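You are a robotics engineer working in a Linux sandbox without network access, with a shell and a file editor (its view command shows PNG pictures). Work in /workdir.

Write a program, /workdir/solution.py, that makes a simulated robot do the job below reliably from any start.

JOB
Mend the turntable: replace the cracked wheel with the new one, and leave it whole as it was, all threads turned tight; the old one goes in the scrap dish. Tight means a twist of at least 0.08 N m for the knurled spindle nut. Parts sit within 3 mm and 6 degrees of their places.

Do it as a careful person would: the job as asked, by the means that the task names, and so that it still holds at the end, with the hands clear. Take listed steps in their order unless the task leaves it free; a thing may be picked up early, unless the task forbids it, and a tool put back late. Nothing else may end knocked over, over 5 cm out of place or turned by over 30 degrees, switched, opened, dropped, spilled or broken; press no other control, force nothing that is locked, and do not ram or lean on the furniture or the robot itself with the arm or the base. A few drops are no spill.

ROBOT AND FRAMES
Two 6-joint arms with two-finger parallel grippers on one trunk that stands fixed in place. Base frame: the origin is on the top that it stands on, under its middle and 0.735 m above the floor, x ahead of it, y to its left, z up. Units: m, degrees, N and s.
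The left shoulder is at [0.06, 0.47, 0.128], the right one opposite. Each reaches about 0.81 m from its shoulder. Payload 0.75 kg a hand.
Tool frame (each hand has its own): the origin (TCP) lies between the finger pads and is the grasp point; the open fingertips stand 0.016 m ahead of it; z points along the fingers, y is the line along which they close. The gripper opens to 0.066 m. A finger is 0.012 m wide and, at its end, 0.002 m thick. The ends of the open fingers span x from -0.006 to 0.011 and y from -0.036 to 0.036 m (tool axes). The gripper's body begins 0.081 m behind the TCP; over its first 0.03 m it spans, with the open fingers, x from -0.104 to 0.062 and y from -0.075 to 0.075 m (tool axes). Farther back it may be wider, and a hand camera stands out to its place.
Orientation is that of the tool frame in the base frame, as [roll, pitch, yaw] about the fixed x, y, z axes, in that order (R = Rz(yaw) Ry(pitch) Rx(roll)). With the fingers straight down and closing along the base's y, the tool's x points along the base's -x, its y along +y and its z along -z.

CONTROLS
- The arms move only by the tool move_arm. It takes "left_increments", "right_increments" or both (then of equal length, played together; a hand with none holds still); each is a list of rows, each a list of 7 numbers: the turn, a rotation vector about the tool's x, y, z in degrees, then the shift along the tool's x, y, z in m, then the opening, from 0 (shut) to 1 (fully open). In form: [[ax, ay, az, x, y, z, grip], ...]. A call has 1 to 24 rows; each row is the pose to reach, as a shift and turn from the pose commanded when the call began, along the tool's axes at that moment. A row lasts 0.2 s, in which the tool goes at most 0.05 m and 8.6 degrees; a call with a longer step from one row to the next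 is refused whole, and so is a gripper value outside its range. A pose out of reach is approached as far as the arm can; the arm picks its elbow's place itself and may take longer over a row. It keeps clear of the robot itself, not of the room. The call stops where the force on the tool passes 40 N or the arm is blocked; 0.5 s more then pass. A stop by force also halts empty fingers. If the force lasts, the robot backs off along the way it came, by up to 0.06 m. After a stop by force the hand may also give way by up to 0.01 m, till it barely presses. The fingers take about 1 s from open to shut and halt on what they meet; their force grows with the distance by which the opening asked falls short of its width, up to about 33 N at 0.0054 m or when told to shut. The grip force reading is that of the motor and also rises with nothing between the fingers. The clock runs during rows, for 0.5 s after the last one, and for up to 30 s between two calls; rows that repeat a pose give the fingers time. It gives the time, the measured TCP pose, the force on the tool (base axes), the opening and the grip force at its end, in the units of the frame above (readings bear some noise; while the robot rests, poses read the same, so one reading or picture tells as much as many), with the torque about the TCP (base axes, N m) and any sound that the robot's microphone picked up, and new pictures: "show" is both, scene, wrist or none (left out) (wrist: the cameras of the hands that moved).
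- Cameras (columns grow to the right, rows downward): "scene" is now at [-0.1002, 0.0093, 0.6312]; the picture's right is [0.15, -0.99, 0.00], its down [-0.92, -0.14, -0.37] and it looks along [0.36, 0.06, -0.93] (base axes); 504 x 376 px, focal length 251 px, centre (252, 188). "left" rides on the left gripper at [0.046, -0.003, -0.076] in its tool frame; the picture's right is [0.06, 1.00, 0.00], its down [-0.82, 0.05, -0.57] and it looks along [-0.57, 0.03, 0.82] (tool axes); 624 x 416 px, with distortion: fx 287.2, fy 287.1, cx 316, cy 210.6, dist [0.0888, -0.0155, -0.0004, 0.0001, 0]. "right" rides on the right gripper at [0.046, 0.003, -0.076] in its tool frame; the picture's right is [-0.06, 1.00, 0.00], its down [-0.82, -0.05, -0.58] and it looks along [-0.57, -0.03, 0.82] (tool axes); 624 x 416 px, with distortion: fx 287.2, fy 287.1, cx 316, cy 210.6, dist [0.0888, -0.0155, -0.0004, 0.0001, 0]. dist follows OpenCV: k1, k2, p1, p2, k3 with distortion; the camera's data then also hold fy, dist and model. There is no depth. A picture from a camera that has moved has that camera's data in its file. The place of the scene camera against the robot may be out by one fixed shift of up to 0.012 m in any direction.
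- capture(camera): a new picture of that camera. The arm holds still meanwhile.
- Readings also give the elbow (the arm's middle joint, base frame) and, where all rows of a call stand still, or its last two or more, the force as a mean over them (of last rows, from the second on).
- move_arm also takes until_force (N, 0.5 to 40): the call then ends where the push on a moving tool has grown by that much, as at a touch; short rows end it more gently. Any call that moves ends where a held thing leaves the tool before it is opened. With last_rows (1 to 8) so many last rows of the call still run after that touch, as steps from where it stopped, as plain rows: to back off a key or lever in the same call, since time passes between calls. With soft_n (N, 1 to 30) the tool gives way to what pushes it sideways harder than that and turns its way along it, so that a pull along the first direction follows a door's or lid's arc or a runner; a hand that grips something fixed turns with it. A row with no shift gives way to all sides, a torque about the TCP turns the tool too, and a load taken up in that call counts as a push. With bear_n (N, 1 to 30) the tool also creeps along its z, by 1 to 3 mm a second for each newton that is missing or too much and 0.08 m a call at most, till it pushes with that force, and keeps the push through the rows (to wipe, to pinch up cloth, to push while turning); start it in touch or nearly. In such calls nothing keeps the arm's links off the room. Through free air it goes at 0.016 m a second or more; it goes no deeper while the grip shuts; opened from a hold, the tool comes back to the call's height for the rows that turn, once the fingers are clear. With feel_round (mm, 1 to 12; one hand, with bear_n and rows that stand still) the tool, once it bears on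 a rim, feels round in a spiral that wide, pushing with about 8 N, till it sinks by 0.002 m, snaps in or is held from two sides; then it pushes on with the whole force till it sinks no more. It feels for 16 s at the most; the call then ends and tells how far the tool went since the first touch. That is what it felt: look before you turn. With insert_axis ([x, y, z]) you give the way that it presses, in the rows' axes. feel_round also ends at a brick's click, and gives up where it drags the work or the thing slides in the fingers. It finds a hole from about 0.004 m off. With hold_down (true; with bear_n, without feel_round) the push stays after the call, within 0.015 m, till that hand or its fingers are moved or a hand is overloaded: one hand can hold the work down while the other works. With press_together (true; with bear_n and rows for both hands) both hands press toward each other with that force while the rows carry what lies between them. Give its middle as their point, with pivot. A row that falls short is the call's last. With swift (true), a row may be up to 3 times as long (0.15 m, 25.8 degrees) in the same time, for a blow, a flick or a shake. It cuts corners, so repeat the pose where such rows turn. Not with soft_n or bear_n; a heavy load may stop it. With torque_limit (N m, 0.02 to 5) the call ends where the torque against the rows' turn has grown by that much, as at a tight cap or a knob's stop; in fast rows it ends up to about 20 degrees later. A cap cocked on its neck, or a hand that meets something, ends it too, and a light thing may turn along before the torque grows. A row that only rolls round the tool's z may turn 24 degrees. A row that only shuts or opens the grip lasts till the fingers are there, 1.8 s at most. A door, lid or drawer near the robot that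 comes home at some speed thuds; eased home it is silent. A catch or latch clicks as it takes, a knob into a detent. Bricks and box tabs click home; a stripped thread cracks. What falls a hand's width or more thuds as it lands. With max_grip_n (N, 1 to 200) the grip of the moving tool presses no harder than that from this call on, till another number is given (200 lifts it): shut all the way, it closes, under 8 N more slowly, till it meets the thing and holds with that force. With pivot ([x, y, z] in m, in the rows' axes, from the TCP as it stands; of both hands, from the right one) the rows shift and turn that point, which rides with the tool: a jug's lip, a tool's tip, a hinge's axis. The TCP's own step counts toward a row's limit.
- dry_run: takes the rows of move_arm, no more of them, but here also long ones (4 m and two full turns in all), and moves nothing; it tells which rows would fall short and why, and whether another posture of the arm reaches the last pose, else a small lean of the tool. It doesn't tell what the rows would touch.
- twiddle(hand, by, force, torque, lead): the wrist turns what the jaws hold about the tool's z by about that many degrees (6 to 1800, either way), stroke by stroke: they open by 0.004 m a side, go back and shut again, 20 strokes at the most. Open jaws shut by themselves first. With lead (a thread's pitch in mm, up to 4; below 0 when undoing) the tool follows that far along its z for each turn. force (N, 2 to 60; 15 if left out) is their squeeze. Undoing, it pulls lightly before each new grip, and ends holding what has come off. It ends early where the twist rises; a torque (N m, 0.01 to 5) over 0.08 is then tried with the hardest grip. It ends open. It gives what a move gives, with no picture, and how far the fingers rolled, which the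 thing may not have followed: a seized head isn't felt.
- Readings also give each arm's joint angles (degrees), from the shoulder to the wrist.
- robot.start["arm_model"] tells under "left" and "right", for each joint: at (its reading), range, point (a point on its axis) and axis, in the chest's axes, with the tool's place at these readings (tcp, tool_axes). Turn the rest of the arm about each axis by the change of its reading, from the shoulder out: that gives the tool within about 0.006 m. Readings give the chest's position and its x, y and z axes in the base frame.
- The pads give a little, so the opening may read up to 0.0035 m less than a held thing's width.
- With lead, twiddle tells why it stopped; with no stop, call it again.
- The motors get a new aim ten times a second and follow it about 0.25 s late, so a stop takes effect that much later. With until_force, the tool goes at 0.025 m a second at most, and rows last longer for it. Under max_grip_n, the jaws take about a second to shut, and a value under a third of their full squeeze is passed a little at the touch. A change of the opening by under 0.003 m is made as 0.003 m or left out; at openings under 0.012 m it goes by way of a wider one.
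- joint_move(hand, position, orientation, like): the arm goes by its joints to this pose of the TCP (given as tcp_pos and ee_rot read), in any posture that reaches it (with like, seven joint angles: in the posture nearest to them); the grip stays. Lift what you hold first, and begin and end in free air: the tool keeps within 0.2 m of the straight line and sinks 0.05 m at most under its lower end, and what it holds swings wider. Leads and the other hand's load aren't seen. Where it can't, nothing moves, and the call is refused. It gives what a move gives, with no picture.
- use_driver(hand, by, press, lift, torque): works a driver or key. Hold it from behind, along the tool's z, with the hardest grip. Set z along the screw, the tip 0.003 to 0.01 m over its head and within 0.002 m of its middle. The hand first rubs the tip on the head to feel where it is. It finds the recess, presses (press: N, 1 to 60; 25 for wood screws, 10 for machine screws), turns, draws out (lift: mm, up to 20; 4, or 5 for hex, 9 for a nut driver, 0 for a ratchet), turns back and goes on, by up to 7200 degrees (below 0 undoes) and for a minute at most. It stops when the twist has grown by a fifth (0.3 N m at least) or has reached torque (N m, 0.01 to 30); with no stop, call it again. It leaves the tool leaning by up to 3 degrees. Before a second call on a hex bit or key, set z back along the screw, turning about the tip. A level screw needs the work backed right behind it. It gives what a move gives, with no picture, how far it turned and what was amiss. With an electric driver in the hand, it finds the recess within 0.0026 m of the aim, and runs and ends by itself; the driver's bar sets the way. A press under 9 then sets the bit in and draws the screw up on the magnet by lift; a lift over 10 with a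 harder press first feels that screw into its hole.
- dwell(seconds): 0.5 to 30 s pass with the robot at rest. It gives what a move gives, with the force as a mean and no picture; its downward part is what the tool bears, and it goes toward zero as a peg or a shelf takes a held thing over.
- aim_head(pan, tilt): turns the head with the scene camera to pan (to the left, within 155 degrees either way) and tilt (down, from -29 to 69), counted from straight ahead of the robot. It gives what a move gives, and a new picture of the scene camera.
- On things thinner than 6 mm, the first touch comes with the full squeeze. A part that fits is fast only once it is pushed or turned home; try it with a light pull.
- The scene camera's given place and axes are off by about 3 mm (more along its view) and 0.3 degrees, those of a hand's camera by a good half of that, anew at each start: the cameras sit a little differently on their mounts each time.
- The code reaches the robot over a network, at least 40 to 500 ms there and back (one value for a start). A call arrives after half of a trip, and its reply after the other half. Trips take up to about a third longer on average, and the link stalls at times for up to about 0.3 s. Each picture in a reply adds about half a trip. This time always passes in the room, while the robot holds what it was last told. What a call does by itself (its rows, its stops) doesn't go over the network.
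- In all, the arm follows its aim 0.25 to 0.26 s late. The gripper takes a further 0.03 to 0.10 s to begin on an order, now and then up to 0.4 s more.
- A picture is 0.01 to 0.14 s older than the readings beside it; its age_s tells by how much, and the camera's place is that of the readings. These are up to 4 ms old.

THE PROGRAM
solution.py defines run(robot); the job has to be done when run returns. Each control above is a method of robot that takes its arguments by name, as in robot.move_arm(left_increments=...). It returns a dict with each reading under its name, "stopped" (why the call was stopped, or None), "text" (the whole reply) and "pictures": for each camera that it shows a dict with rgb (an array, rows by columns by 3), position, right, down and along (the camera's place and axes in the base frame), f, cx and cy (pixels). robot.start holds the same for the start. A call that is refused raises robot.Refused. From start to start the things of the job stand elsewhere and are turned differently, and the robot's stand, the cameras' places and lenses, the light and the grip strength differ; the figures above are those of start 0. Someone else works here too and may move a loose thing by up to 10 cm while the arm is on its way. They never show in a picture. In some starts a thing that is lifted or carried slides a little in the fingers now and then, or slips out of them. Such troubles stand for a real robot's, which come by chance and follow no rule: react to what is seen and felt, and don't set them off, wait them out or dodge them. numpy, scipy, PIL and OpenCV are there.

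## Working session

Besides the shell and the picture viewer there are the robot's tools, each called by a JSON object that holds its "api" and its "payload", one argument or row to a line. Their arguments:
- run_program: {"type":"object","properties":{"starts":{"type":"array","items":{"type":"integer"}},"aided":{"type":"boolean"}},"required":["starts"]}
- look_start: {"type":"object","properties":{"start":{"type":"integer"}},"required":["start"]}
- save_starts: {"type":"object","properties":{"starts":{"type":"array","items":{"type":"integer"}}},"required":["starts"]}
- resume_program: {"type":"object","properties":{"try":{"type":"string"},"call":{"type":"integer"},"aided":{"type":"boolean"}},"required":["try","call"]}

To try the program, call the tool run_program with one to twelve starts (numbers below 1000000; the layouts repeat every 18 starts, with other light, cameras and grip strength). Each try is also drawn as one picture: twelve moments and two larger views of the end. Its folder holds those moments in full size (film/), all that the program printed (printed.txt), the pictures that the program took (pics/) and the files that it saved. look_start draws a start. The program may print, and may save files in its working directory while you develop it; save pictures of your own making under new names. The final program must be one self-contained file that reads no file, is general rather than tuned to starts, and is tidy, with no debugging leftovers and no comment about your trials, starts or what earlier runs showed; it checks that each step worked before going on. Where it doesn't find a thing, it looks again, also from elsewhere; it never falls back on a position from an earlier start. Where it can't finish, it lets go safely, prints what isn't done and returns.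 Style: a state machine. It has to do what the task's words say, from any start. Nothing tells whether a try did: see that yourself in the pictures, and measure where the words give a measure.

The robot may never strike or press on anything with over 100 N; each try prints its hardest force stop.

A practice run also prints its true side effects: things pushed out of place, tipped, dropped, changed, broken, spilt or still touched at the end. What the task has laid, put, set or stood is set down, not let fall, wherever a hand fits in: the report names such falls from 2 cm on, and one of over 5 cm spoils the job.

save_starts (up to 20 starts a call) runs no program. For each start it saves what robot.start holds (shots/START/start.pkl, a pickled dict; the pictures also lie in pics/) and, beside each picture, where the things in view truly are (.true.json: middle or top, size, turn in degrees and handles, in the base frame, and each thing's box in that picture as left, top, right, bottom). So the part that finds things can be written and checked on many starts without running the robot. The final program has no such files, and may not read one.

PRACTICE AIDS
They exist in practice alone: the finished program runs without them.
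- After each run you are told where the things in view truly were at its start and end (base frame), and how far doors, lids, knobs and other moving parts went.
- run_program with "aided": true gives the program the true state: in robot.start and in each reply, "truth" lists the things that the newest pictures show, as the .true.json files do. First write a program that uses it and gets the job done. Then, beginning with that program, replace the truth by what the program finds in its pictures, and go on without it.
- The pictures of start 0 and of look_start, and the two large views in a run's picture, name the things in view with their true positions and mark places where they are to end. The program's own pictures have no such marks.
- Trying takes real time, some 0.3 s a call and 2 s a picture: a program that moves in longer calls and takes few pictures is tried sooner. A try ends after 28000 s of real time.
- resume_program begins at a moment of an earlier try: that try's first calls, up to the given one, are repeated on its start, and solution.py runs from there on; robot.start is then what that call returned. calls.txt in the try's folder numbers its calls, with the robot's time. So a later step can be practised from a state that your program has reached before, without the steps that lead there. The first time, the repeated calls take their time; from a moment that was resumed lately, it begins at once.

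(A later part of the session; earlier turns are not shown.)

```bash
cd /workdir && cat src/e_job.py && cat e7.py && cat tracing.py && cat e9.py && cat build.py
```

```text
# ---------------------------------------------------------------- finding

RESTING = spread(6, 6, 0.8, 0.2, 0.2, 0.01)


class Bench:
    """Where things are, and the looking that keeps this up to date."""

    def __init__(self, robot):
        self.robot = robot
        self.right, self.left = Arm(robot, "right"), Arm(robot, "left")
        self.survey = Survey([self.right, self.left])
        self.parts = make_parts()
        self.weight, self.nut, self.platter, self.clip, self.old, self.new = self.parts
        self.new.seated = False
        self.dish = None
        self.undone = 0.0

    def on_deck(self, u, v, z):
        return self.survey.deck @ frame([u, v, z])

    def place_of(self, part):
        return self.on_deck(*part.seat) if part.seated else part.pose

    def lying(self, but):
        """The parts that lie about at known places, but for one."""
        return [part for part in self.parts
                if not (part is but or part.seated or part.lost or part in (self.right.load, self.left.load))]

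    def deck_shape(self):
        shape = plate_shape()
        if self.platter.seated:
            shape.join(self.platter.shape, self.platter.seat)
            if self.weight.seated:
                return shape.join(self.weight.shape, self.weight.seat)
            return shape.solid(11, HUB, HUB + 18) if self.nut.seated else shape
        shape.join(drive_shape())
        for part in (self.clip, self.old, self.new):
            if part.seated:
                shape.solid(part.radius, part.seat[2], part.seat[2] + part.height, PIN)
        return shape

    def resting_places(self, part, points):
        """The points (x, y) at each height where the part could be resting there."""
        u, v, _ = carry(invert(self.survey.deck), points).T
        on_plinth = (np.abs(u - 35) < 138) & (np.abs(v) < 103)
        level = np.where(on_plinth, PLATE, 0.0)
        if self.platter.seated or self.platter in self.lying(part):
            platter = self.place_of(self.platter)[:3, 3]
            level[np.linalg.norm(points[:, :2] - platter[:2], axis=1) < 86] = platter[2] + MAT
        places = np.c_[points[:, :2], level]
        spares = places[(level == 0) & (points[:, 1] > 40)]
        return np.vstack([places, spares + [0, 0, 4], spares + [0, 0, 12]])

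    def clearance(self, pose, opening, part=None):
        """The least room between a hand and what stands about, other than the part that it is after."""
        fixed = [(u, v, 8, PLATE) for u in range(-97, 170, 12) for v in (-97, 97)]
        fixed += [(u, v, 8, PLATE) for u in (-97, 167) for v in range(-97, 100, 12)]
        fixed += [(135, v, 6, 108) for v in range(-40, 100, 8)] + [(118, -65, 14, 100), (135, 62, 14, 108)]
        fixed += [(0, 0, 88, 88), (0, 0, 19, 118)] if self.platter.seated else [(0, 0, 13, 106), (*PIN, 8, 79)]
        rows = [(*self.on_deck(u, v, 0)[:2, 3], radius, top) for u, v, radius, top in fixed]
        rows += [(*other.pose[:2, 3], other.radius, other.pose[2, 3] + other.height) for other in self.lying(part)]
        rows = np.array(rows + [(0, 0, 60, 170), (-10, 0, 45, 600), (60, 470, 85, 300), (60, -470, 85, 300)])
        points = carry(pose, hand_outline(opening))[:, None]
        beside = np.linalg.norm(points[..., :2] - rows[:, :2], axis=2) - rows[:, 2]
        return np.maximum(beside, points[..., 2] - rows[:, 3]).min()

    def scene_view(self):
        picture = self.robot.capture(camera="scene")["pictures"]["scene"]
        return View(picture, camera_pose(picture))

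    def find_deck(self, view):
        record = Shape().ring(85, 87, -1, count=30).ring(26, 117, 1, count=10)
        centre = view.scan(record, upright([200, -50, 0]), 360, 6)[0][:3, 3]
        outline = plate_shape(12).solid(88, 60, 87)
        turned = max((view.scan(outline, upright(centre, yaw), 4, 4) for yaw in range(0, 360, 3)), key=lambda s: s[1])
        deck = upright(centre, yaw_of(turned[0]))
        prior = block_diag(spread(0.1, 0.1, 7, 0.3, 0.3, 0.3), spread(10, 10, 0.01, 0.01, 0.01, 4))
        change, _, share = view.fit(self.deck_shape(), deck, prior, (5, 3, 2))
        self.survey.place_deck(upright(deck[:3, 3] + change[6:9], yaw_of(deck) + change[11]), 6, 1)
        return share > 0.5

    def find_dish(self, view, guess, radius):
        """The likeliest pose of the red dish's floor within the radius of the guess, and its score."""
        outline = Shape().rectangle(-55, 55, -50, 50, 14, 1, RED, 10)
        rough, _ = view.scan(Shape().ring(54, 10, 1, RED, 24), guess, radius, 12)
        return max((view.scan(outline, upright(rough[:3, 3], yaw), 20, 4) for yaw in range(0, 180, 6)),
                   key=lambda found: found[1])

    def dish_is_there(self, view):
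        """Whether the floor is red all round the dish's middle."""
        points = disc(32, 4)
        pixels = view.project(points[view.shows(points, self.dish)], self.dish)
        return len(pixels) > 10 and (view.sample(pixels[:, None], np.full(len(pixels), RED)) > 0.25).mean() > 0.9

    def look(self, arm):
        """A picture of the hand's camera; over the turntable it also tells where the hand truly is."""
        view = arm.view()
        u, v, z = (invert(self.survey.deck) @ view.tool)[:3, 3]
        if arm.load is self.platter or not (-110 < u < 240 and abs(v) < 120 and z > PLATE):
            return view
        shape = self.deck_shape()
        if not self.survey.fit(arm, view, shape) and view.shows(shape.points, self.survey.deck).mean() > 0.35:
            for radius, step in ((20, 3), (120, 5)):
                found, _ = view.scan(shape, self.survey.deck, radius, step)
                if self.survey.fit(arm, view, shape, moved=gap(self.survey.deck, found)):
                    break
        return view

    def match(self, view, part, guess, radius, seated=False):
        """The best pose of the upright part within the radius of the guess, and how good it is (1 or more passes)."""
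        step = max(1.5, part.radius / 20, length(view.eye(guess)) / 130)
        shifts = disc(radius, step)
        if not seated:
            shifts = self.resting_places(part, shifts + guess[:3, 3]) - guess[:3, 3]
        found, score = view.scan(part.shape, guess, radius, step, shifts)
        prior = RESTING + spread(0, 0, 3 * (found[1, 3] > 40 and found[2, 3] < 20), 0, 0, 0)
        change, _, share = view.fit(part.shape, found, block_diag(FIXED, prior), (6, 3, 2))
        return nudge(found, change[6:]), min(score / 0.45, (score + share) / 1.05)

    def spot(self, view, part, guess, radius, seated=False):
        found, quality = self.match(view, part, guess, radius, seated)
        return found if quality >= 1 else None

    def sightings(self, view, part, centre):
        """Places about the centre that look like the part, the likeliest first."""
        found = [self.match(view, part, upright(centre + shift), 36) for shift in disc(160, 50)]
        taken = [other.pose for other in self.lying(part)]
        for place, quality in sorted(found, key=lambda sighting: -sighting[1])[:6]:
            if quality > 0.8 and all(length((place - other)[:2, 3]) > 20 for other in taken):
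                taken.append(place)
                yield place

    def see_load(self, arm, view):
        """Measure how the load lies in the fingers, where it may have slid or turned."""
        part = arm.load
        if abs(arm.width - part.width) > 4:
            raise Trouble(f"the {part.name} has left the fingers")
        bare = View(view.picture, np.eye(4), arm.mount, arm.width)

        def fit(tilt, x, z):
            prior = block_diag(FIXED, spread(3, 0.7, 3, min(tilt, 1), tilt, 0.01))
            change, _, share = bare.fit(part.shape, part.held, prior, (5, 3, 2), [0] * 6 + [x, 0, z, 0, 0, 0])
            return share - 0.01 * length(change[6:]), change[6:]

        share, change = max((fit(4, x, z) for x in (0, -2, 2) for z in (0, 4, 8)), key=lambda found: found[0])
        if length(change[3:]) < 2.5:
            share, change = fit(0.2, change[0], change[2])
        if share < 0.35:
            raise Trouble(f"the {part.name} does not sit well in the fingers")
        part.held = nudge(part.held, change)

    def nut_rise(self, view):
        """How far the nut stands above the hub."""
        shifts = np.vstack([disc(max(rise - THREAD, 0) / 3, 1.0) + [0, 0, rise] for rise in range(-1, 20)])
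        found, _ = view.scan(self.nut.shape, self.on_deck(0, 0, HUB), 0, 1.0, shifts)
        prior = block_diag(FIXED, spread(0.3, 0.3, 3, 0.2, 0.2, 0.01))
        change, _, share = view.fit(self.nut.shape, found, prior, (6, 3, 2))
        if share < 0.4:
            raise Trouble("the nut is not seen on the spindle")
        self.nut.seat[2] = found[2, 3] + change[8]
        return self.nut.seat[2] - HUB

def run(robot):
    J,robot=begin(robot); drive(J,robot)
LAST={}; CALLS=[]
import builtins
LOG=open('log.txt','w')
def print(*a,**k):
    builtins.print(*a,**k,file=LOG,flush=True)
    if a and str(a[0]).startswith(('TROUBLE','DONE','GIVE','TURN')): builtins.print(*a)
def wrap(cls,name,after):
    f=getattr(cls,name)
    def g(self,*a,**k):
        try: r=f(self,*a,**k)
        except Trouble as e:
            if name in('see_load','nut_rise','play'): after(self,'TROUBLE',*a)
            raise
        after(self,r,*a); return r
    setattr(cls,name,g)
wrap(View,'fit',lambda v,r,*a:LAST.update(share=r[2],change=r[0],best=max(r[2],LAST.get('best',0))))
wrap(View,'scan',lambda v,r,*a:LAST.update(score=r[1]))
wrap(Survey,'fit',lambda s,r,*a:LAST.update(deck=LAST.get('deck',[])+[(LAST['share'],LAST['change'])]))
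def _look(J,v,arm):
    keep(v,J.state); VIEWS[-1]+=(J.survey.deck.copy(),arm.name,J.robot.n,arm.joints.copy(),arm.aim.copy(),arm.load and arm.load.held,arm.load and arm.load.name)
    fits=LAST.pop('deck',[]); LAST['best']=0
    print('  #%d v%d %s'%(J.robot.n,len(VIEWS)-1,arm.name[0]),*(['/'.join('%.2f'%f[0] for f in fits),np.round(fits[-1][1][:6],1),'deck',np.round(J.survey.deck[:2,3],1)] if fits else []),*(['TRIM',arm.trim] if abs(arm.trim).max()>1 else []))
def rel(J,T): return np.round((invert(J.survey.deck)@T)[:3,3],1)
def _spot(J,r,view,part,*a):
    CALLS.append(('spot',len(VIEWS)-1,part.name,a,r))
    print('     spot',part.name,'%.2f %.2f'%(LAST['score'],LAST['share']),None if r is None else (np.round(r[:3,3],1).tolist(),rel(J,r).tolist()))
def _load(J,r,arm,view): print('     load',arm.load.name,'%.2f'%LAST['share'],np.round(LAST['change'][6:11],1),'at',np.round(arm.load.held[:3,3],1))
def _play(A,r,aims):
    who=sys._getframe(2); names=[]
    while who and len(names)<6: names.append(who.f_code.co_name); who=who.f_back
    if VERBOSE or r=='TROUBLE' or 'hold_plinth' in names and A.force[2]>21 or 'lift' in names and A.load.name=='axle clip' and A.load.seated or 'press_clip' in names and A.force[2]>10: say(A,'     '+str(r or ''))
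    elif 'turn_till_tight' in names[:3]: print(' [%.0f %.2f%s]'%(A.joints[5],A.torque[2],' STOP' if r else ''),end='')
    if VERBOSE==2: print('        j',A.joints,'lag',A.joints-A.aim,'trim',A.trim)
    if A.robot.sound: print('     SOUND #%d'%A.robot.n,A.robot.sound,'Fz %.0f'%A.force[2])
VERBOSE=False
wrap(Bench,'look',_look); wrap(Bench,'spot',_spot); wrap(Bench,'see_load',_load); wrap(Arm,'play',_play)
wrap(Bench,'nut_rise',lambda J,r,v:print('     rise %.2f %.2f %.2f'%(J.nut.seat[2]-HUB,LAST['score'],LAST['share'])))
wrap(Bench,'find_dish',lambda J,r,*a:print('     dish',r[0][:3,3],'%.0f %.2f'%(yaw_of(r[0]),r[1])))
wrap(Bench,'dish_is_there',lambda J,r,*a:print('     red',r))
wrap(Worker,'lower',lambda J,r,arm,*a:print('     lowered %.1f'%r,arm.force))
wrap(Worker,'slide_on',lambda J,r,arm,*a:print('     on #%d'%J.robot.n,gap(r,arm.pose)[:3],arm.force))
wrap(Worker,'close_on',lambda J,r,arm,*a:print('     width %.1f #%d yaw %.0f'%(arm.width,J.robot.n,yaw_of(arm.pose)),'lean %.0f'%np.degrees(np.arccos(-arm.pose[2,2])),'grip',J.robot.last[arm.name+'_grasp_force']))
def begin(robot):
    if STATE:
        J,robot=unstash(robot); J.robot=J.right.robot=J.left.robot=robot
        for p,q in zip(J.parts,make_parts()): p.__dict__.update({k:v for k,v in q.__dict__.items() if k not in('pose','seated','held','lost','seat')})
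    else:
        robot=Spy(robot); J=Job(robot); J.state='survey_table'
    return J,robot
def drive(J,robot,until=None):
    fails=0
    try:
        while J.state!=until and J.state:
            try:
                if fails: J.recover()
                if fails in (2,4): J.set_loads_aside()
                print('==',J.state,'%.0fs'%robot.last['time_s'],end=' '); stash(J,robot)
                J.state=getattr(J,J.state)(); fails=0
            except (Trouble,robot.Refused) as e:
                print('TROUBLE #%d'%robot.n,J.state,str(e)[:130]); fails+=1
                if fails>4: print('GIVE UP'); return
        stash(J,robot); print('DONE')
    finally: dumpviews(); pickle.dump(CALLS,open('calls.pkl','wb'))
def run(robot):
    J,robot=begin(robot); arm=J.right; nut=J.nut
    def yaw():
        J.look(arm); return [(t['yaw']) for t in robot.last['truth'] if 'nut' in t['name']]
    def turn_(angle,step,limit=None):
        n=int(abs(angle)/step); a=arm.joints[5]; p=arm.pose[:3,3].copy(); t0=robot.last['time_s']
        first=arm.joints-arm.lag(arm.joints,0); o=invert(forward(arm.side,arm.aim)[0]); aims=[first+np.array([0,0,0,0,0,angle*k/n]) for k in range(1,n+1)]
        rows=[[*turn_vector(s[:3,:3]),*s[:3,3]/1000,0] for s in (o@forward(arm.side,x)[0] for x in aims)]
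        r=robot.move_arm(right_increments=np.round(rows,6).tolist(),**({'torque_limit':limit} if limit else {})); arm.read(r)
        arm.aim=arm.joints.copy() if r['stopped'] else aims[-1]
        tz=[arm.torque[2]]; d=arm.pose[:3,3]-p; b=arm.joints[5]
        for k in range(3): arm.read(robot.dwell(seconds=0.5)); tz.append(arm.torque[2])
        print('TURN',angle,step,limit,(r['stopped'] or '-')[:50],'%.1fs'%(r['time_s']-t0),'turned %.1f'%(b-a),np.array(tz),'moved',d,'w %.1f'%arm.width,'yaw',yaw())
    import io,contextlib
    out=io.StringIO()
    try:
      with contextlib.redirect_stdout(out):
        for a in (300,300,300,300,300,260):
            J.nut_rise(J.look(arm)); J.grip_nut(-150); arm.roll(a,rise=-a/360)
        J.nut_rise(J.look(arm)); stash(J,robot); print('TURN stash',robot.n,yaw())
        J.grip_nut(-100); turn_(144,6,0.08)
        for lim in (0.12,0.16,0.2,0.26):
            J.grip_nut(0); turn_(-50,5); J.grip_nut(-50); turn_(96,4,lim)
    finally:
        print('\n'.join(l for l in out.getvalue().split('\n') if 'TURN' in l))
import sys,glob,base64
src=''.join(open(f).read() for f in sorted(glob.glob('src/[a-y]_*.py')))
if len(sys.argv)>1:
    src+=open('devlib.py').read()
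    src+='STATE=%r\n'%(base64.b64encode(open(sys.argv[2],'rb').read()) if len(sys.argv)>2 else None)
    src+=open('tracing.py').read()+open(sys.argv[1]).read()
open('solution.py','w').write(src)
```

```bash
cd /workdir && cat src/a_core.py src/b_vision.py
```

```text
"""Mend the turntable: exchange its cracked idler wheel for the new one.

Lengths are in millimetres and angles in degrees, except in the calls to the robot.  Things are found by laying
their edges on the pictures; the turntable also serves as the target that tells where each hand truly is.
"""
from contextlib import suppress

import cv2
import numpy as np
from scipy.linalg import block_diag
from scipy.spatial.transform import Rotation

# ---------------------------------------------------------------- poses

DOWN = np.diag([-1.0, 1.0, -1.0])


def turn(vector):
    """Rotation matrix of a rotation vector."""
    return cv2.Rodrigues(np.radians(np.asarray(vector, float)))[0]


def turn_vector(matrix):
    return Rotation.from_matrix(matrix).as_rotvec(degrees=True)


def frame(position, axes=np.eye(3)):
    pose = np.eye(4)
    pose[:3, :3], pose[:3, 3] = axes, position
    return pose


def upright(position, yaw=0.0):
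    return frame(position, turn([0, 0, yaw]))


def pointing_down(position, yaw, lean=0.0):
    """Tool pose with the fingers down; with lean they point that much further along the camera's view."""
    return frame(position, turn([0, 0, yaw]) @ turn([0, -lean, 0]) @ DOWN)


def nudge(pose, change):
    """The pose shifted by change[:3] and turned about its own origin by change[3:], both in base axes."""
    return frame(pose[:3, 3] + change[:3], turn(change[3:]) @ pose[:3, :3])


def shifted(pose, x=0.0, y=0.0, z=0.0):
    return frame(pose[:3, 3] + [x, y, z], pose[:3, :3])


def gap(start, end):
    """The nudge that takes start to end."""
    return np.r_[end[:3, 3] - start[:3, 3], turn_vector(end[:3, :3] @ start[:3, :3].T)]


def carry(pose, points):
    return np.asarray(points, float) @ pose[:3, :3].T + pose[:3, 3]


def yaw_of(pose):
    return np.degrees(np.arctan2(-pose[0, 1], pose[1, 1]))


def length(vector):
    return float(np.linalg.norm(vector))


invert = np.linalg.inv

# ---------------------------------------------------------------- kinematics

LINKS = np.array([[0, 0, 0], [0, 0, 0], [59.55, 0, 300], [0, 0, 200], [0, 0, 100], [0, 0, 104.7]])
JOINT_LOW = np.array([-175, -104, 24, -175, -105, -175])
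JOINT_HIGH = np.array([175, 70, 178, 175, 126, 175])


def forward(side, joints):
    """Tool pose and Jacobian (per degree) of the left (side 1) or right (side -1) arm."""
    point, axes = np.array([60.0, 470.0 * side, 128.0]), np.eye(3)
    points, hinges = [], []
    for link, hinge, angle in zip(LINKS, np.array([[0, 0, -side], [0, 1, 0]])[[0, 1, 1, 0, 1, 0]], joints):
        point = point + axes @ link
        points.append(point)
        hinges.append(axes @ hinge)
        axes = axes @ turn(hinge * angle)
    tcp = point + 95 * axes[:, 2]
    hinges = np.array(hinges)
    return frame(tcp, axes), np.vstack([np.radians(np.cross(hinges, tcp - points)).T, hinges.T])


def within_range(joints):
    return bool(((joints > JOINT_LOW) & (joints < JOINT_HIGH)).all())


def inverse(side, pose, joints):
    """The joint angles near the given ones that bring the tool to the pose, or as near as it gets."""
    joints = np.array(joints, float)
    weight = np.array([1, 1, 1, 3, 3, 3.0])
    for _ in range(60):
        now, jacobian = forward(side, joints)
        jacobian = jacobian * weight[:, None]
        step = np.linalg.solve(jacobian.T @ jacobian + 1e-3 * np.eye(6), jacobian.T @ (weight * gap(now, pose)))
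        size = np.abs(step).max()
        joints += step * min(1, 20 / (size + 1e-9))
        if size < 1e-3:
            break
    return joints

# ---------------------------------------------------------------- seeing

# What changes across an edge.  The tints are blurred, so they serve to tell things apart, not to measure.
LIGHT, ANY, YELLOW, RED = range(4)


class Shape:
    """The edges of a thing in its own frame, and the upright cylinders that may hide them."""

    def __init__(self):
        self.points, self.along, self.rising, self.facing = np.zeros((4, 0, 3))
        self.channel = np.zeros(0, int)
        self.solids = []

    def add(self, points, along, rising, channel, facing=0.0):
        self.points = np.vstack([self.points, points])
        self.along = np.vstack([self.along, np.broadcast_to(along, points.shape)])
        self.rising = np.vstack([self.rising, np.broadcast_to(rising, points.shape)])
        self.facing = np.vstack([self.facing, np.broadcast_to(facing, points.shape)])
        self.channel = np.r_[self.channel, np.broadcast_to(channel, len(points))]
        return self

    def ring(self, radius, z, inward, channel=LIGHT, count=40, centre=(0, 0), half=0):
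        """A level circle, across which the channel rises inward (1) or outward (-1).

        With half, only its side near the eye (1) or far from it (-1) counts."""
        angle = np.linspace(0, 2 * np.pi, count, endpoint=False)
        out = np.c_[np.cos(angle), np.sin(angle), 0 * angle]
        return self.add([*centre, z] + radius * out, np.cross([0, 0, 1], out), -inward * out, channel, half * out)

    def barrel(self, radius, bottom, top, inward, channel=LIGHT, count=40, centre=(0, 0)):
        """The outline of an upright cylinder."""
        self.ring(radius, top, inward, channel, count, centre, half=-1)
        self.ring(radius, bottom, inward, channel, count, centre, half=1)
        return self.solid(radius - 1.5, bottom, top, centre)

    def line(self, start, end, rising, channel=LIGHT, count=30):
        start, span = np.array(start, float), np.subtract(end, start)
        share = (np.arange(count)[:, None] + 0.5) / count
        return self.add(start + share * span, span / length(span), np.array(rising, float), channel)

    def rectangle(self, x0, x1, y0, y1, z, inward, channel=LIGHT, count=30):
        for x, sign in ((x0, inward), (x1, -inward)):
            self.line([x, y0, z], [x, y1, z], [sign, 0, 0], channel, count)
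        for y, sign in ((y0, inward), (y1, -inward)):
            self.line([x0, y, z], [x1, y, z], [0, sign, 0], channel, count)
        return self

    def solid(self, radius, bottom, top, centre=(0, 0)):
        self.solids.append((*centre, radius, bottom, top))
        return self

    def join(self, other, at=(0, 0, 0)):
        x, y, z = at
        self.solids += [(a + x, b + y, r, low + z, high + z) for a, b, r, low, high in other.solids]
        return self.add(other.points + at, other.along, other.rising, other.channel, other.facing)

    def seen_from(self, eye):
        return (((eye - self.points) * self.facing).sum(1) >= 0) & ~self.covers(self.points, eye, margin=1)

    def covers(self, points, eye, margin=0.0):
        """Which of the points (in this shape's frame) its solids hide from the eye."""
        hidden = np.zeros(len(points), bool)
        ray = eye - points
        for x, y, radius, bottom, top in self.solids:
            ends = np.clip((np.array([[bottom], [top - 0.6]]) - points[:, 2]) / (ray[:, 2] + 1e-9), 0, 1)
            first, last = ends.min(0), ends.max(0)
            offset = points[:, :2] - [x, y]
            share = np.clip(-(offset * ray[:, :2]).sum(1) / ((ray[:, :2] ** 2).sum(1) + 1e-9), first, last)
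            miss = np.linalg.norm(offset + share[:, None] * ray[:, :2], axis=1)
            hidden |= (miss < radius + margin) & (last > first)
        return hidden


# Corners of a finger in the tool frame, with y counted from its gripping face.
FINGER = np.array([[8.2, 0.14, 15.84], [-1.7, -0.19, 14.96], [-22.1, 5.56, -40], [14.8, 17.96, -20]])


def finger_shape(opening):
    shape = Shape()
    for side in (-1, 1):
        a, b, c, d = (FINGER + [0, opening / 2, 0]) * [1, side, 1]
        shape.line(a + 0.15 * (b - a), a + 0.85 * (b - a), [0, -side, 0], count=8)
        shape.line(b + 0.05 * (c - b), c, [0, -side, 0], count=25)
        shape.line(a + 0.05 * (d - a), a + 0.8 * (d - a), [1, 0, 1], count=20)
    return shape


def hand_outline(opening):
    """Points on the outside of the fingers and the gripper's body, in the tool frame."""
    fingers = [(x, opening / 2 + y, z) for z, y, back, front in ((15, 3, -2, 8), (-2, 10, -9, 12), (-20, 18, -15, 15),
                                                                 (-40, 22, -22, 19)) for x in (back, front)]
    body = [(x, y, -81) for x in (-104, -20, 62) for y in (0, 40, 75)]
    return np.array([(x, side * y, z) for x, y, z in fingers + body for side in (-1, 1)])


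def behind_fingers(points, opening, eye, margin=0.025):
    """Which of the points the fingers hide from the eye (all in the tool frame)."""
    def slopes(p):
        return np.c_[eye[0] - p[:, 0], p[:, 1] - eye[1]] / np.maximum(p[:, 2] - eye[2], 0.1)[:, None]

    down, across = slopes(points).T
    hidden = np.zeros(len(points), bool)
    for side in (-1, 1):
        a, b, c, d = (FINGER + [0, opening / 2, 0]) * [1, side, 1]
        edge = slopes(np.array([a, b, c, c + 0.4 * (c - b), d])) * [1, side]
        hidden |= ((side * across > np.interp(down, edge[:4, 0], edge[:4, 1]) - margin)
                   & (down > np.interp(side * across, edge[[0, 4], 1], edge[[0, 4], 0]) - margin))
    return hidden


def camera_pose(picture):
    axes = np.array([picture["right"], picture["down"], picture["along"]]).T
    return frame(1000 * np.array(picture["position"]), Rotation.from_matrix(axes).as_matrix())


class View:
    """A picture with the pose of what carries its camera (tool) and the camera's mount on that."""

    def __init__(self, picture, tool, mount=np.eye(4), opening=None, load=None):
        self.picture, self.tool, self.mount, self.opening, self.load = picture, tool, mount, opening, load
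        rgb = picture["rgb"].astype(np.float32)
        red, green, blue = np.moveaxis(rgb, 2, 0)
        self.size = np.array(rgb.shape[1::-1])
        tints = [np.maximum(tint, 0) / (rgb.max(2) + 20) + 0.1
                 for tint in (np.minimum(red, 1.25 * green) - blue, red - 1.6 * green)]
        self.colours, self.tints = rgb + 10, np.dstack(tints)

    def project(self, points, thing, tool=None):
        """Pixels of points given in the frame of a thing."""
        seen = carry(invert((self.tool if tool is None else tool) @ self.mount) @ thing, points)
        flat = seen[..., :2] / np.maximum(seen[..., 2:], 1.0)
        spread = np.minimum((flat ** 2).sum(-1, keepdims=True), 2.5)
        k1, k2 = self.picture.get("dist", (0, 0))[:2]
        focal = [self.picture["f"], self.picture.get("fy", self.picture["f"])]
        return flat * (1 + k1 * spread + k2 * spread ** 2) * focal + [self.picture["cx"], self.picture["cy"]]

    def shows(self, points, thing, tool=None):
        """Which of the points lie in the picture, clear of the fingers and of what they hold."""
        tool = self.tool if tool is None else tool
        pixels = self.project(points, thing, tool)
        clear = ((pixels > 3) & (pixels < self.size - 4)).all(1)
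        in_tool, eye = carry(invert(tool) @ thing, points), self.mount[:3, 3]
        if self.opening is not None:
            clear &= ~behind_fingers(in_tool, self.opening, eye)
        if self.load is not None:
            shape, held = self.load
            clear &= ~shape.covers(carry(invert(held), in_tool), carry(invert(held), eye), margin=3)
        return clear

    def eye(self, thing, tool=None):
        return (invert(thing) @ (self.tool if tool is None else tool) @ self.mount)[:3, 3]

    def sample(self, pixels, channel):
        """Three values at each of the pixels (points, any, 2): the colour, or the point's own channel."""
        colours, tints = (cv2.remap(image, pixels.astype(np.float32), None, cv2.INTER_LINEAR,
                                    borderMode=cv2.BORDER_REPLICATE) for image in (self.colours, self.tints))
        return np.choose(channel[:, None, None], [colours[..., 1:2], colours, tints[..., :1], tints[..., 1:]])

    @staticmethod
    def rise(change, channel):
        return np.where(channel[:, None] == ANY, np.sqrt((change ** 2).mean(2)), change[..., 0])

    def scan(self, shape, thing, radius, step, shifts=None):
        """Slide the shape about, on its level or by the given shifts; return the best pose and its score (up to 1)."""
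        shifts = disc(radius, step) if shifts is None else shifts
        keep = shape.seen_from(self.eye(thing))
        points = carry(thing, shape.points[keep])[:, None] + shifts
        across = (step * shape.rising[keep] @ thing[:3, :3].T)[:, None]
        high, low = (self.sample(self.project(points + side, np.eye(4)), shape.channel[keep])
                     for side in (across, -across))
        votes = np.tanh(5 * self.rise((high - low) / (high + low), shape.channel[keep]))
        shown = self.shows(points.reshape(-1, 3), np.eye(4)).reshape(votes.shape)
        scores = (votes * shown).sum(0) / np.maximum(shown.sum(0), 0.6 * len(votes))
        best = scores.argmax()
        return shifted(thing, *shifts[best]), float(scores[best])

    def edges(self, shape, thing, tool, reach):
        """Seek each visible edge point within reach pixels across its edge."""
        keep = np.flatnonzero(self.shows(shape.points, thing, tool) & shape.seen_from(self.eye(thing, tool))
                              & (shape.channel <= ANY))
        if not len(keep):
            return keep, np.zeros((0, 2)), np.zeros((0, 2)), 0
        points, channel = shape.points[keep], shape.channel[keep]
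        pixels = self.project(points, thing, tool)
        along = self.project(points + 0.1 * shape.along[keep], thing, tool) - pixels
        along /= np.linalg.norm(along, axis=1, keepdims=True) + 1e-12
        normal = along[:, ::-1] * [1, -1]
        rising = self.project(points + 0.1 * shape.rising[keep], thing, tool) - pixels
        normal *= np.sign((rising * normal).sum(1, keepdims=True))
        steps = np.arange(-reach - 1.5, reach + 1.6, 0.5)
        line = pixels[:, None] + steps[:, None] * normal[:, None]
        values = sum(self.sample(line + k * along[:, None], channel) for k in (-1, 0, 1)) / 3
        high, low, steps = values[:, 4:], values[:, :-4], steps[2:-2]
        slope, contrast = self.rise(high - low, channel), self.rise((high - low) / (high + low), channel)
        peak = np.zeros(slope.shape, bool)
        peak[:, 1:-1] = (slope[:, 1:-1] >= slope[:, :-2]) & (slope[:, 1:-1] > slope[:, 2:])
        best = np.where(peak, contrast * np.exp(-0.6 * (steps / reach) ** 2), 0).argmax(1).clip(1, len(steps) - 2)
        row = np.arange(len(best))
        before, top, after = slope[row, best - 1], slope[row, best], slope[row, best + 1]
        offset = steps[best] + 0.25 * (before - after) / np.minimum(before - 2 * top + after, -1e-6)
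        found = peak[row, best] & (contrast[row, best] > 0.06)
        return keep[found], (pixels + offset[:, None] * normal)[found], normal[found], len(keep)

    def fit(self, shape, thing, prior, reaches, start=None):
        """Nudges of the tool and the thing (12 numbers) that lay the shape on its edges in the picture.

        Returns them, their covariance and the share of the visible edge points that agree."""
        change = np.zeros(12) if start is None else np.array(start, float)
        belief = invert(prior)
        known, share = belief, 0.0

        def poses(x):
            return nudge(thing, x[6:]), nudge(self.tool, x[:6])

        for reach in reaches:
            found, pixels, normal, visible = self.edges(shape, *poses(change), reach)
            points = shape.points[found]
            if len(points) < 8:
                return change, prior, 0.0

            def misses(x):
                return ((self.project(points, *poses(x)) - pixels) * normal).sum(1)

            miss = misses(change)
            jacobian = np.array([misses(change + 0.01 * unit) - miss for unit in np.eye(12)]).T / 0.01
            step = np.zeros(12)
            for width in (0.5, 0.3, 0.2, 0.15, 0.15):
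                weight = 4 / (1 + ((miss + jacobian @ step) / max(width * reach, 0.4)) ** 2) ** 2
                known = belief + jacobian.T @ (weight[:, None] * jacobian)
                step = -np.linalg.solve(known, jacobian.T @ (weight * miss) + belief @ change)
            change = change + step
            share = (np.abs(misses(change)) < 0.7).sum() / max(visible, min(0.2 * len(shape.points), 40))
        return change, invert(known), share


def disc(radius, step):
    """Level shifts on a grid that fills a circle."""
    grid = np.arange(-(radius // step), radius // step + 1) * step
    return np.array([[x, y, 0] for x in grid for y in grid if np.hypot(x, y) <= radius], float)


def spread(*sigmas):
    return np.diag(np.square(sigmas, dtype=float))


FIXED = spread(*[1e-3] * 6)


def fit_mount(picture, tool, opening):
    """The camera's true place on its hand, from where the fingers show in its picture."""
    mount = invert(tool) @ camera_pose(picture)
    prior = block_diag(spread(1.7, 1.7, 1.7, 0.18, 0.18, 0.18), FIXED)
    change, _, share = View(picture, mount).fit(finger_shape(opening), np.eye(4), prior, (22, 14, 8, 4, 2))
    return nudge(mount, change[:6]), share
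```

```bash
cd /workdir && for s in 104 110 111 114; do echo "=== $s"; sed -n '/== start_nut/,$p' runs/037_start$s/log.txt | cut -c1-230 | grep -v '^  #' | head -60; done
```

```text
=== 104
== start_nut 578s stash 345
     spot spindle nut 0.69 0.90 ([-1.5, -191.8, 0.1], [-67.1, 190.3, 0.1])
     width 20.5 #351 yaw 89 lean 0 grip 32.1
     load spindle nut 0.65 [ 0.4 -0.1  0.1 -0.   0. ] at [ 2.3 -0.1 19.2]
     load spindle nut 0.56 [ 0.4  0.3 -1.3 -0.  -0. ] at [ 2.8  0.2 17.8]
     load spindle nut 0.65 [ 1.3 -0.3  0.7  0.  -0. ] at [ 4.  -0.1 18.5]
     load spindle nut 0.60 [-1.1  0.1  0.6  0.  -0. ] at [ 2.9  0.  19. ]
     load spindle nut 0.82 [-0.6 -0.   0.2  0.   0. ] at [ 2.3 -0.  19.2]
#389 637s      TROUBLE r p [ 187.62 -129.2   127.94] yaw -138.4 z [0.47 0.6 ] w 20.5 F [ 1.1  0.1 -1.5] Tz 0.02
TROUBLE #389 start_nut the right arm was stopped in row 3 (right hand): the force on the tool passed its limit at 40 N (the readings are from after the s
== start_nut 643s stash 393
     load spindle nut 0.58 [-0.7 -0.  -0.1 -0.  -0. ] at [ 1.6 -0.1 19.1]
     on #400 [0.   0.   6.78] [ 1.6  1.7 11.2]
     rise 6.85 0.78 0.78
     rise 5.93 0.78 0.86
== tighten_nut 665s stash 405
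     rise 5.92 0.78 0.86
     rise 5.04 0.78 0.90
     rise 4.17 0.76 0.92
     rise 3.48 0.78 0.86
     rise 2.62 0.72 0.88
     rise 1.68 0.76 0.84
 [-148 -0.05] [-34 0.08] [-58 -0.03] [57 0.07] [32 -0.05] [147 0.02]  #458 v78 r 0.88 [ 0.1 -0.1  0.2  0.   0.   0. ] deck [ 188.5 -128. ]
     rise 1.10 0.64 0.76
 [-149 -0.10] [-34 0.20] [-59 -0.05] [-34 -0.18 STOP] [-60 -0.01] [-3 0.50] [-28 -0.03]#474 818s      TROUBLE r p [ 178.24 -131.45  121.18] yaw 19.7 z [-1.14 -0.75] w 0.0 F [-0.4 -1.  -0.5] Tz -0.03
TROUBLE #474 tighten_nut the right arm was stopped in row 18 (right hand): the held thing left the tool; the commanded pose is now the measured one
== tighten_nut 826s stash 480
     spot spindle nut 0.92 0.96 ([190.6, -125.4, 100.6], [0.2, -0.6, 100.6])
     rise 0.25 0.81 0.82
 [-150 -0.08] [-108 -0.18 STOP] [-134 -0.08] [-76 0.32] [-102 -0.16]#494 857s      TROUBLE r p [ 197.48 -132.29  119.99] yaw 102.1 z [ 0.82 -0.64] w 0.0 F [0.3 1.4 1. ] Tz -0.03
TROUBLE #494 tighten_nut the right arm was stopped in row 16 (right hand): the held thing left the tool; the commanded pose is now the measured one
== tighten_nut 865s stash 500
     spot spindle nut 0.93 0.89 ([190.8, -120.4, 100.3], [0.7, -0.4, 100.3])
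     rise 0.40 0.82 0.76
 [-150 0.00] [-114 -0.13 STOP] [-139 -0.09] [-115 -0.27 STOP]  #518 v83 r 0.98 [ 0.2  0.2  0.6  0.  -0.2 -0.1] deck [ 190.3 -121.1]
     rise 0.35 0.73 0.68
== fit_weight 897s stash 521
     spot record weight 0.80 0.88 ([2.7, -275.8, -0.9], [-157.9, 185.1, -0.9])
     width 28.8 #530 yaw 89 lean 0 grip 32.1
     load record weight 0.38 [-0.4 -0.1  3.9  0.5 -3.6] at [ 4.8 -0.3 37.4]
     load record weight 0.31 [-0.5  0.2  4.  -0.1 -6.5] at [ 4.1 -0.2 36.4]
     on #545 [0.   0.   6.61] [-0.3  0.9  4.9]
     lowered -0.2 [ 4.8 12.   3.7]
     spot record weight 0.90 0.89 ([191.4, -119.6, 100.5], [-0.0, -0.1, 100.5])
== clear_hands 942s stash 552
stash 553
DONE
=== 110
== start_nut 497s stash 291
     spot spindle nut 0.67 0.70 ([-1.0, -195.2, 1.4], [-140.2, 175.3, 1.4])
     width 20.5 #296 yaw 83 lean 0 grip 33.3
     load spindle nut 0.82 [ 0.8 -0.  -0.5  0.  -0. ] at [ 1.4 -0.  17.5]
     load spindle nut 0.56 [-0.   0.1  0.   0.  -0. ] at [ 1.4  0.1 17.6]
     on #305 [0.   0.   6.14] [-1.5 -1.5  8.2]
     rise 5.69 0.79 0.94
     rise 5.59 0.79 0.98
== tighten_nut 530s stash 310
     rise 5.65 0.80 0.94
     rise 4.77 0.80 0.90
     rise 3.72 0.79 0.92
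     rise 2.87 0.76 0.88
     rise 2.17 0.77 0.88
 [-149 -0.08] [-34 0.02] [-59 0.01] [56 -0.02] [31 -0.01] [146 0.07]  #351 v69 r 0.90 [-0.   0.1  0.1  0.  -0.1  0. ] deck [190.1 -78.2]
     rise 1.63 0.71 0.76
 [-149 -0.05] [-34 0.03] [-59 -0.02] [56 -0.02] [31 -0.02] [146 0.08]  #362 v70 r 0.92 [-0.  -0.1 -0.1 -0.1  0.1  0. ] deck [190.2 -78.1]
     rise 1.04 0.71 0.73
 [-149 -0.05] [-34 0.04] [-59 -0.03] [7 -0.20 STOP] [-19 -0.07] [39 0.34] [13 -0.04] [126 0.08]  #379 v71 r 0.12 [ 0.4 -0.2 -0.   0.  -0.1 -0.1] deck [190.2 -78.1]
     rise 1.04 0.22 0.00
TROUBLE #379 tighten_nut the nut is not seen on the spindle
#381 702s      TROUBLE r p [198.6  -81.49 120.24] yaw -49.1 z [ 0.9  -0.16] w 0.0 F [-1.4 -5.1 -2. ] Tz -0.04
TROUBLE #381 tighten_nut the right arm was stopped in row 1 (right hand): the held thing left the tool; the commanded pose is now the measured one
== tighten_nut 710s stash 387
     spot spindle nut 0.93 0.86 ([185.3, -65.6, 100.5], [0.7, -0.0, 100.5])
     spot spindle nut 0.93 0.93 ([185.1, -65.9, 100.5], [0.7, -0.1, 100.5])
     rise 0.64 0.87 0.77
 [-149 -0.12] [-113 -0.21 STOP] [-138 -0.08] [-110 -0.21 STOP]  #404 v75 r 0.77 [ 0.2  0.1 -0.   0.  -0.2 -0.1] deck [184.8 -66.6]
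     rise 0.82 0.69 0.69
== fit_weight 742s stash 407
     spot record weight 0.81 0.87 ([4.8, -278.5, 2.0], [-236.9, 145.4, 2.0])
     width 28.8 #417 yaw 81 lean 0 grip 33.1
     load record weight 0.36 [ 0.4  0.   5.8  0.1 -2.3] at [ 3.9 -0.3 37.4]
     load record weight 0.67 [ 0.4  0.   2.6  0.  -0. ] at [ 4.2 -0.3 40. ]
     on #429 [0.   0.   7.23] [0.3 1.4 4.6]
     lowered -0.2 [0.5 4.1 8.1]
     spot record weight 0.93 0.89 ([184.8, -66.8, 100.8], [-0.1, 0.0, 100.8])
== clear_hands 784s stash 436
stash 437
DONE
=== 111
== start_nut 513s stash 310
     spot spindle nut 0.67 0.81 ([-3.8, -200.6, 0.1], [-125.4, 189.5, 0.1])
     width 20.4 #316 yaw 80 lean 0 grip 33.3
     load spindle nut 0.71 [0.1 0.  0.2 0.  0. ] at [ 0.9  0.  18.3]
     load spindle nut 0.61 [-0.2 -0.2  0.5 -0.   0. ] at [ 0.6 -0.1 18.8]
     on #325 [0.   0.   5.71] [1.9 2.9 9.2]
     rise 5.52 0.78 1.00
     rise 5.59 0.78 0.94
== tighten_nut 547s stash 330
     rise 5.59 0.79 0.92
     rise 4.86 0.80 0.92
     rise 3.88 0.78 0.92
     rise 3.03 0.79 0.86
     rise 2.15 0.71 0.84
 [-149 -0.09] [-35 0.04] [-60 -0.04] [55 0.11] [30 -0.10] [145 0.02]  #365 v71 r 0.93 [ 0.  -0.  -0.2 -0.1  0.  -0. ] deck [ 204.5 -111.1]
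     rise 1.45 0.71 0.76
 [-149 -0.09] [-34 0.06] [-59 -0.01] [55 0.02] [30 -0.04] [145 0.06]  #377 v72 r 0.91 [-0.  -0.   0.   0.  -0.1  0. ] deck [ 204.6 -111. ]
     rise 0.66 0.63 0.71
 [-149 -0.08] [-34 0.00] [-59 -0.03] [-1 -0.20 STOP] [-27 -0.08] [32 0.22] [6 -0.06] [118 0.37] [93 -0.27]#391 714s      TROUBLE r p [ 219.5  -114.73  120.35] yaw -22.0 z [ 1.8  -0.14] w 0.0 F [-1.4 -2.8 -1.1] Tz -0.02
TROUBLE #391 tighten_nut the right arm was stopped in row 1 (right hand): the held thing left the tool; the commanded pose is now the measured one
== tighten_nut 722s stash 397
     spot spindle nut 0.94 0.99 ([201.3, -108.5, 100.6], [0.3, 0.7, 100.6])
     rise 0.69 0.87 0.81
 [-149 -0.11] [-129 -0.23 STOP] [-154 -0.13] [-111 -0.20 STOP]  #411 v75 r 0.94 [ 0.3  0.2  0.7  0.  -0.2 -0. ] deck [ 201.5 -109. ]
     rise 0.75 0.68 0.80
== fit_weight 751s stash 414
     spot record weight 0.81 0.82 ([5.3, -283.4, 0.6], [-208.5, 159.3, 0.6])
     width 28.8 #423 yaw 79 lean 0 grip 33.1
     load record weight 0.27 [ 0.9 -0.2  6.2  0.3 -2. ] at [ 4.7 -0.4 38.2]
     load record weight 0.81 [ 0.3  0.1 -0.8 -0.   0. ] at [ 5.  -0.3 37.4]
     on #433 [0.   0.   5.94] [1.  0.6 4.7]
     lowered -1.1 [1.5 2.  9.8]
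     spot record weight 0.93 0.86 ([201.4, -107.3, 100.4], [0.0, -0.0, 100.4])
== clear_hands 791s stash 441
stash 442
DONE
=== 114
== start_nut 547s stash 345
     spot spindle nut 0.71 0.67 ([-3.4, -197.2, 0.9], [33.6, 172.2, 0.9])
     width 20.7 #351 yaw 109 lean 0 grip 29.2
     load spindle nut 0.51 [-0.3 -0.   0.9 -0.  -0. ] at [ 0.3 -0.  19.5]
     load spindle nut 0.17 [3.3 0.2 6.1 0.1 5.1] at [ 0.9 -0.  17.4]
     on #361 [0.  0.  4.6] [-0.9 -0.1  6.5]
     rise 6.49 0.75 0.69
     rise 7.63 0.77 0.55
== tighten_nut 579s stash 366
     rise 7.47 0.77 0.57
     rise 5.26 0.77 0.61
     rise 4.76 0.73 0.57
     rise 4.00 0.72 0.61
     rise 2.92 0.66 0.59
     rise 2.07 0.70 0.65
 [-149 -0.02] [-34 0.06] [-58 0.00] [57 0.05] [32 -0.03] [148 0.07]  #416 v75 r 0.77 [ 0.  -0.1 -0.3  0.   0.  -0. ] deck [ 168.2 -232.6]
     rise 1.44 0.62 0.51
 [-149 -0.02] [-35 0.04] [-59 -0.03] [56 -0.04] [31 -0.02] [146 0.13]  #429 v76 r 0.88 [-0.   0.1  0.1  0.2 -0.   0. ] deck [ 168.3 -232.5]
     rise 0.20 0.62 0.49
 [-151 -0.01] [-37 0.34] [-62 -0.07] [-40 -0.17 STOP] [-65 -0.19] [-8 0.50] [-34 -0.01]#442 739s      TROUBLE r p [ 171.87 -245.25  119.75] yaw 87.1 z [ 0.24 -2.18] w 0.0 F [-1.3 -3.5  1.5] Tz -0.01
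TROUBLE #442 tighten_nut the right arm was stopped in row 4 (right hand): the held thing left the tool; the commanded pose is now the measured one
== tighten_nut 747s stash 448
     spot spindle nut 0.92 0.75 ([169.6, -230.0, 100.0], [0.8, -0.3, 100.0])
     rise 1.03 0.86 0.60
 [-151 -0.09] [-59 -0.20 STOP] [-84 -0.24]#461 770s      TROUBLE r p [ 179.72 -241.72  120.83] yaw 116.9 z [ 1.48 -1.47] w 0.0 F [2.  0.  1.4] Tz 0.0
TROUBLE #461 tighten_nut the right arm was stopped in row 8 (right hand): the held thing left the tool; the commanded pose is now the measured one
== tighten_nut 778s stash 467
     spot spindle nut 0.92 0.71 ([168.7, -230.1, 100.3], [0.8, -0.3, 100.3])
     rise 1.60 0.87 0.56
 [-150 0.03] [-37 0.29] [-61 -0.13] [-46 -0.25 STOP] [-72 -0.18] [-14 0.21] [-39 -0.12]#489 815s      TROUBLE r p [ 171.41 -244.52  121.09] yaw 87.8 z [-0.17 -2.1 ] w 0.0 F [-0.3 -2.4  1.6] Tz -0.09
TROUBLE #489 tighten_nut the right arm was stopped in row 5 (right hand): the held thing left the tool; the commanded pose is now the measured one
== tighten_nut 822s stash 495
     spot spindle nut 0.94 0.74 ([169.2, -229.9, 100.6], [0.6, -0.3, 100.6])
     rise 1.30 0.89 0.61
 [-150 -0.13] [-37 0.37] [-61 -0.18] [-38 -0.15 STOP] [-64 -0.13] [-6 0.40]#509 850s      TROUBLE r p [ 169.06 -236.64  118.68] yaw 76.6 z [ 0.34 -1.06] w 14.3 F [-1.3 -4.8  0.5] Tz 0.13
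TROUBLE #509 tighten_nut the right arm was stopped in row 4 (right hand): the force on the tool passed its limit at 40 N (the readings are from after the s
== tighten_nut 858s stash 515
     spot spindle nut 0.93 0.73 ([170.7, -226.8, 100.5], [0.6, -0.2, 100.5])
     rise 1.34 0.87 0.56
 [-150 -0.04] [-42 -0.17 STOP] [-67 -0.07] [-9 0.20] [-34 -0.19] [3 -0.16 STOP] [-22 -0.17]#530 892s      TROUBLE r p [ 162.9  -232.57  119.97] yaw 26.8 z [-0.79 -1.33] w 0.0 F [-1.6 -3.2 -2.5] Tz 0.0
TROUBLE #530 tighten_nut the right arm was stopped in row 13 (right hand): the held thing left the tool; the commanded pose is now the measured one
GIVE UP
```

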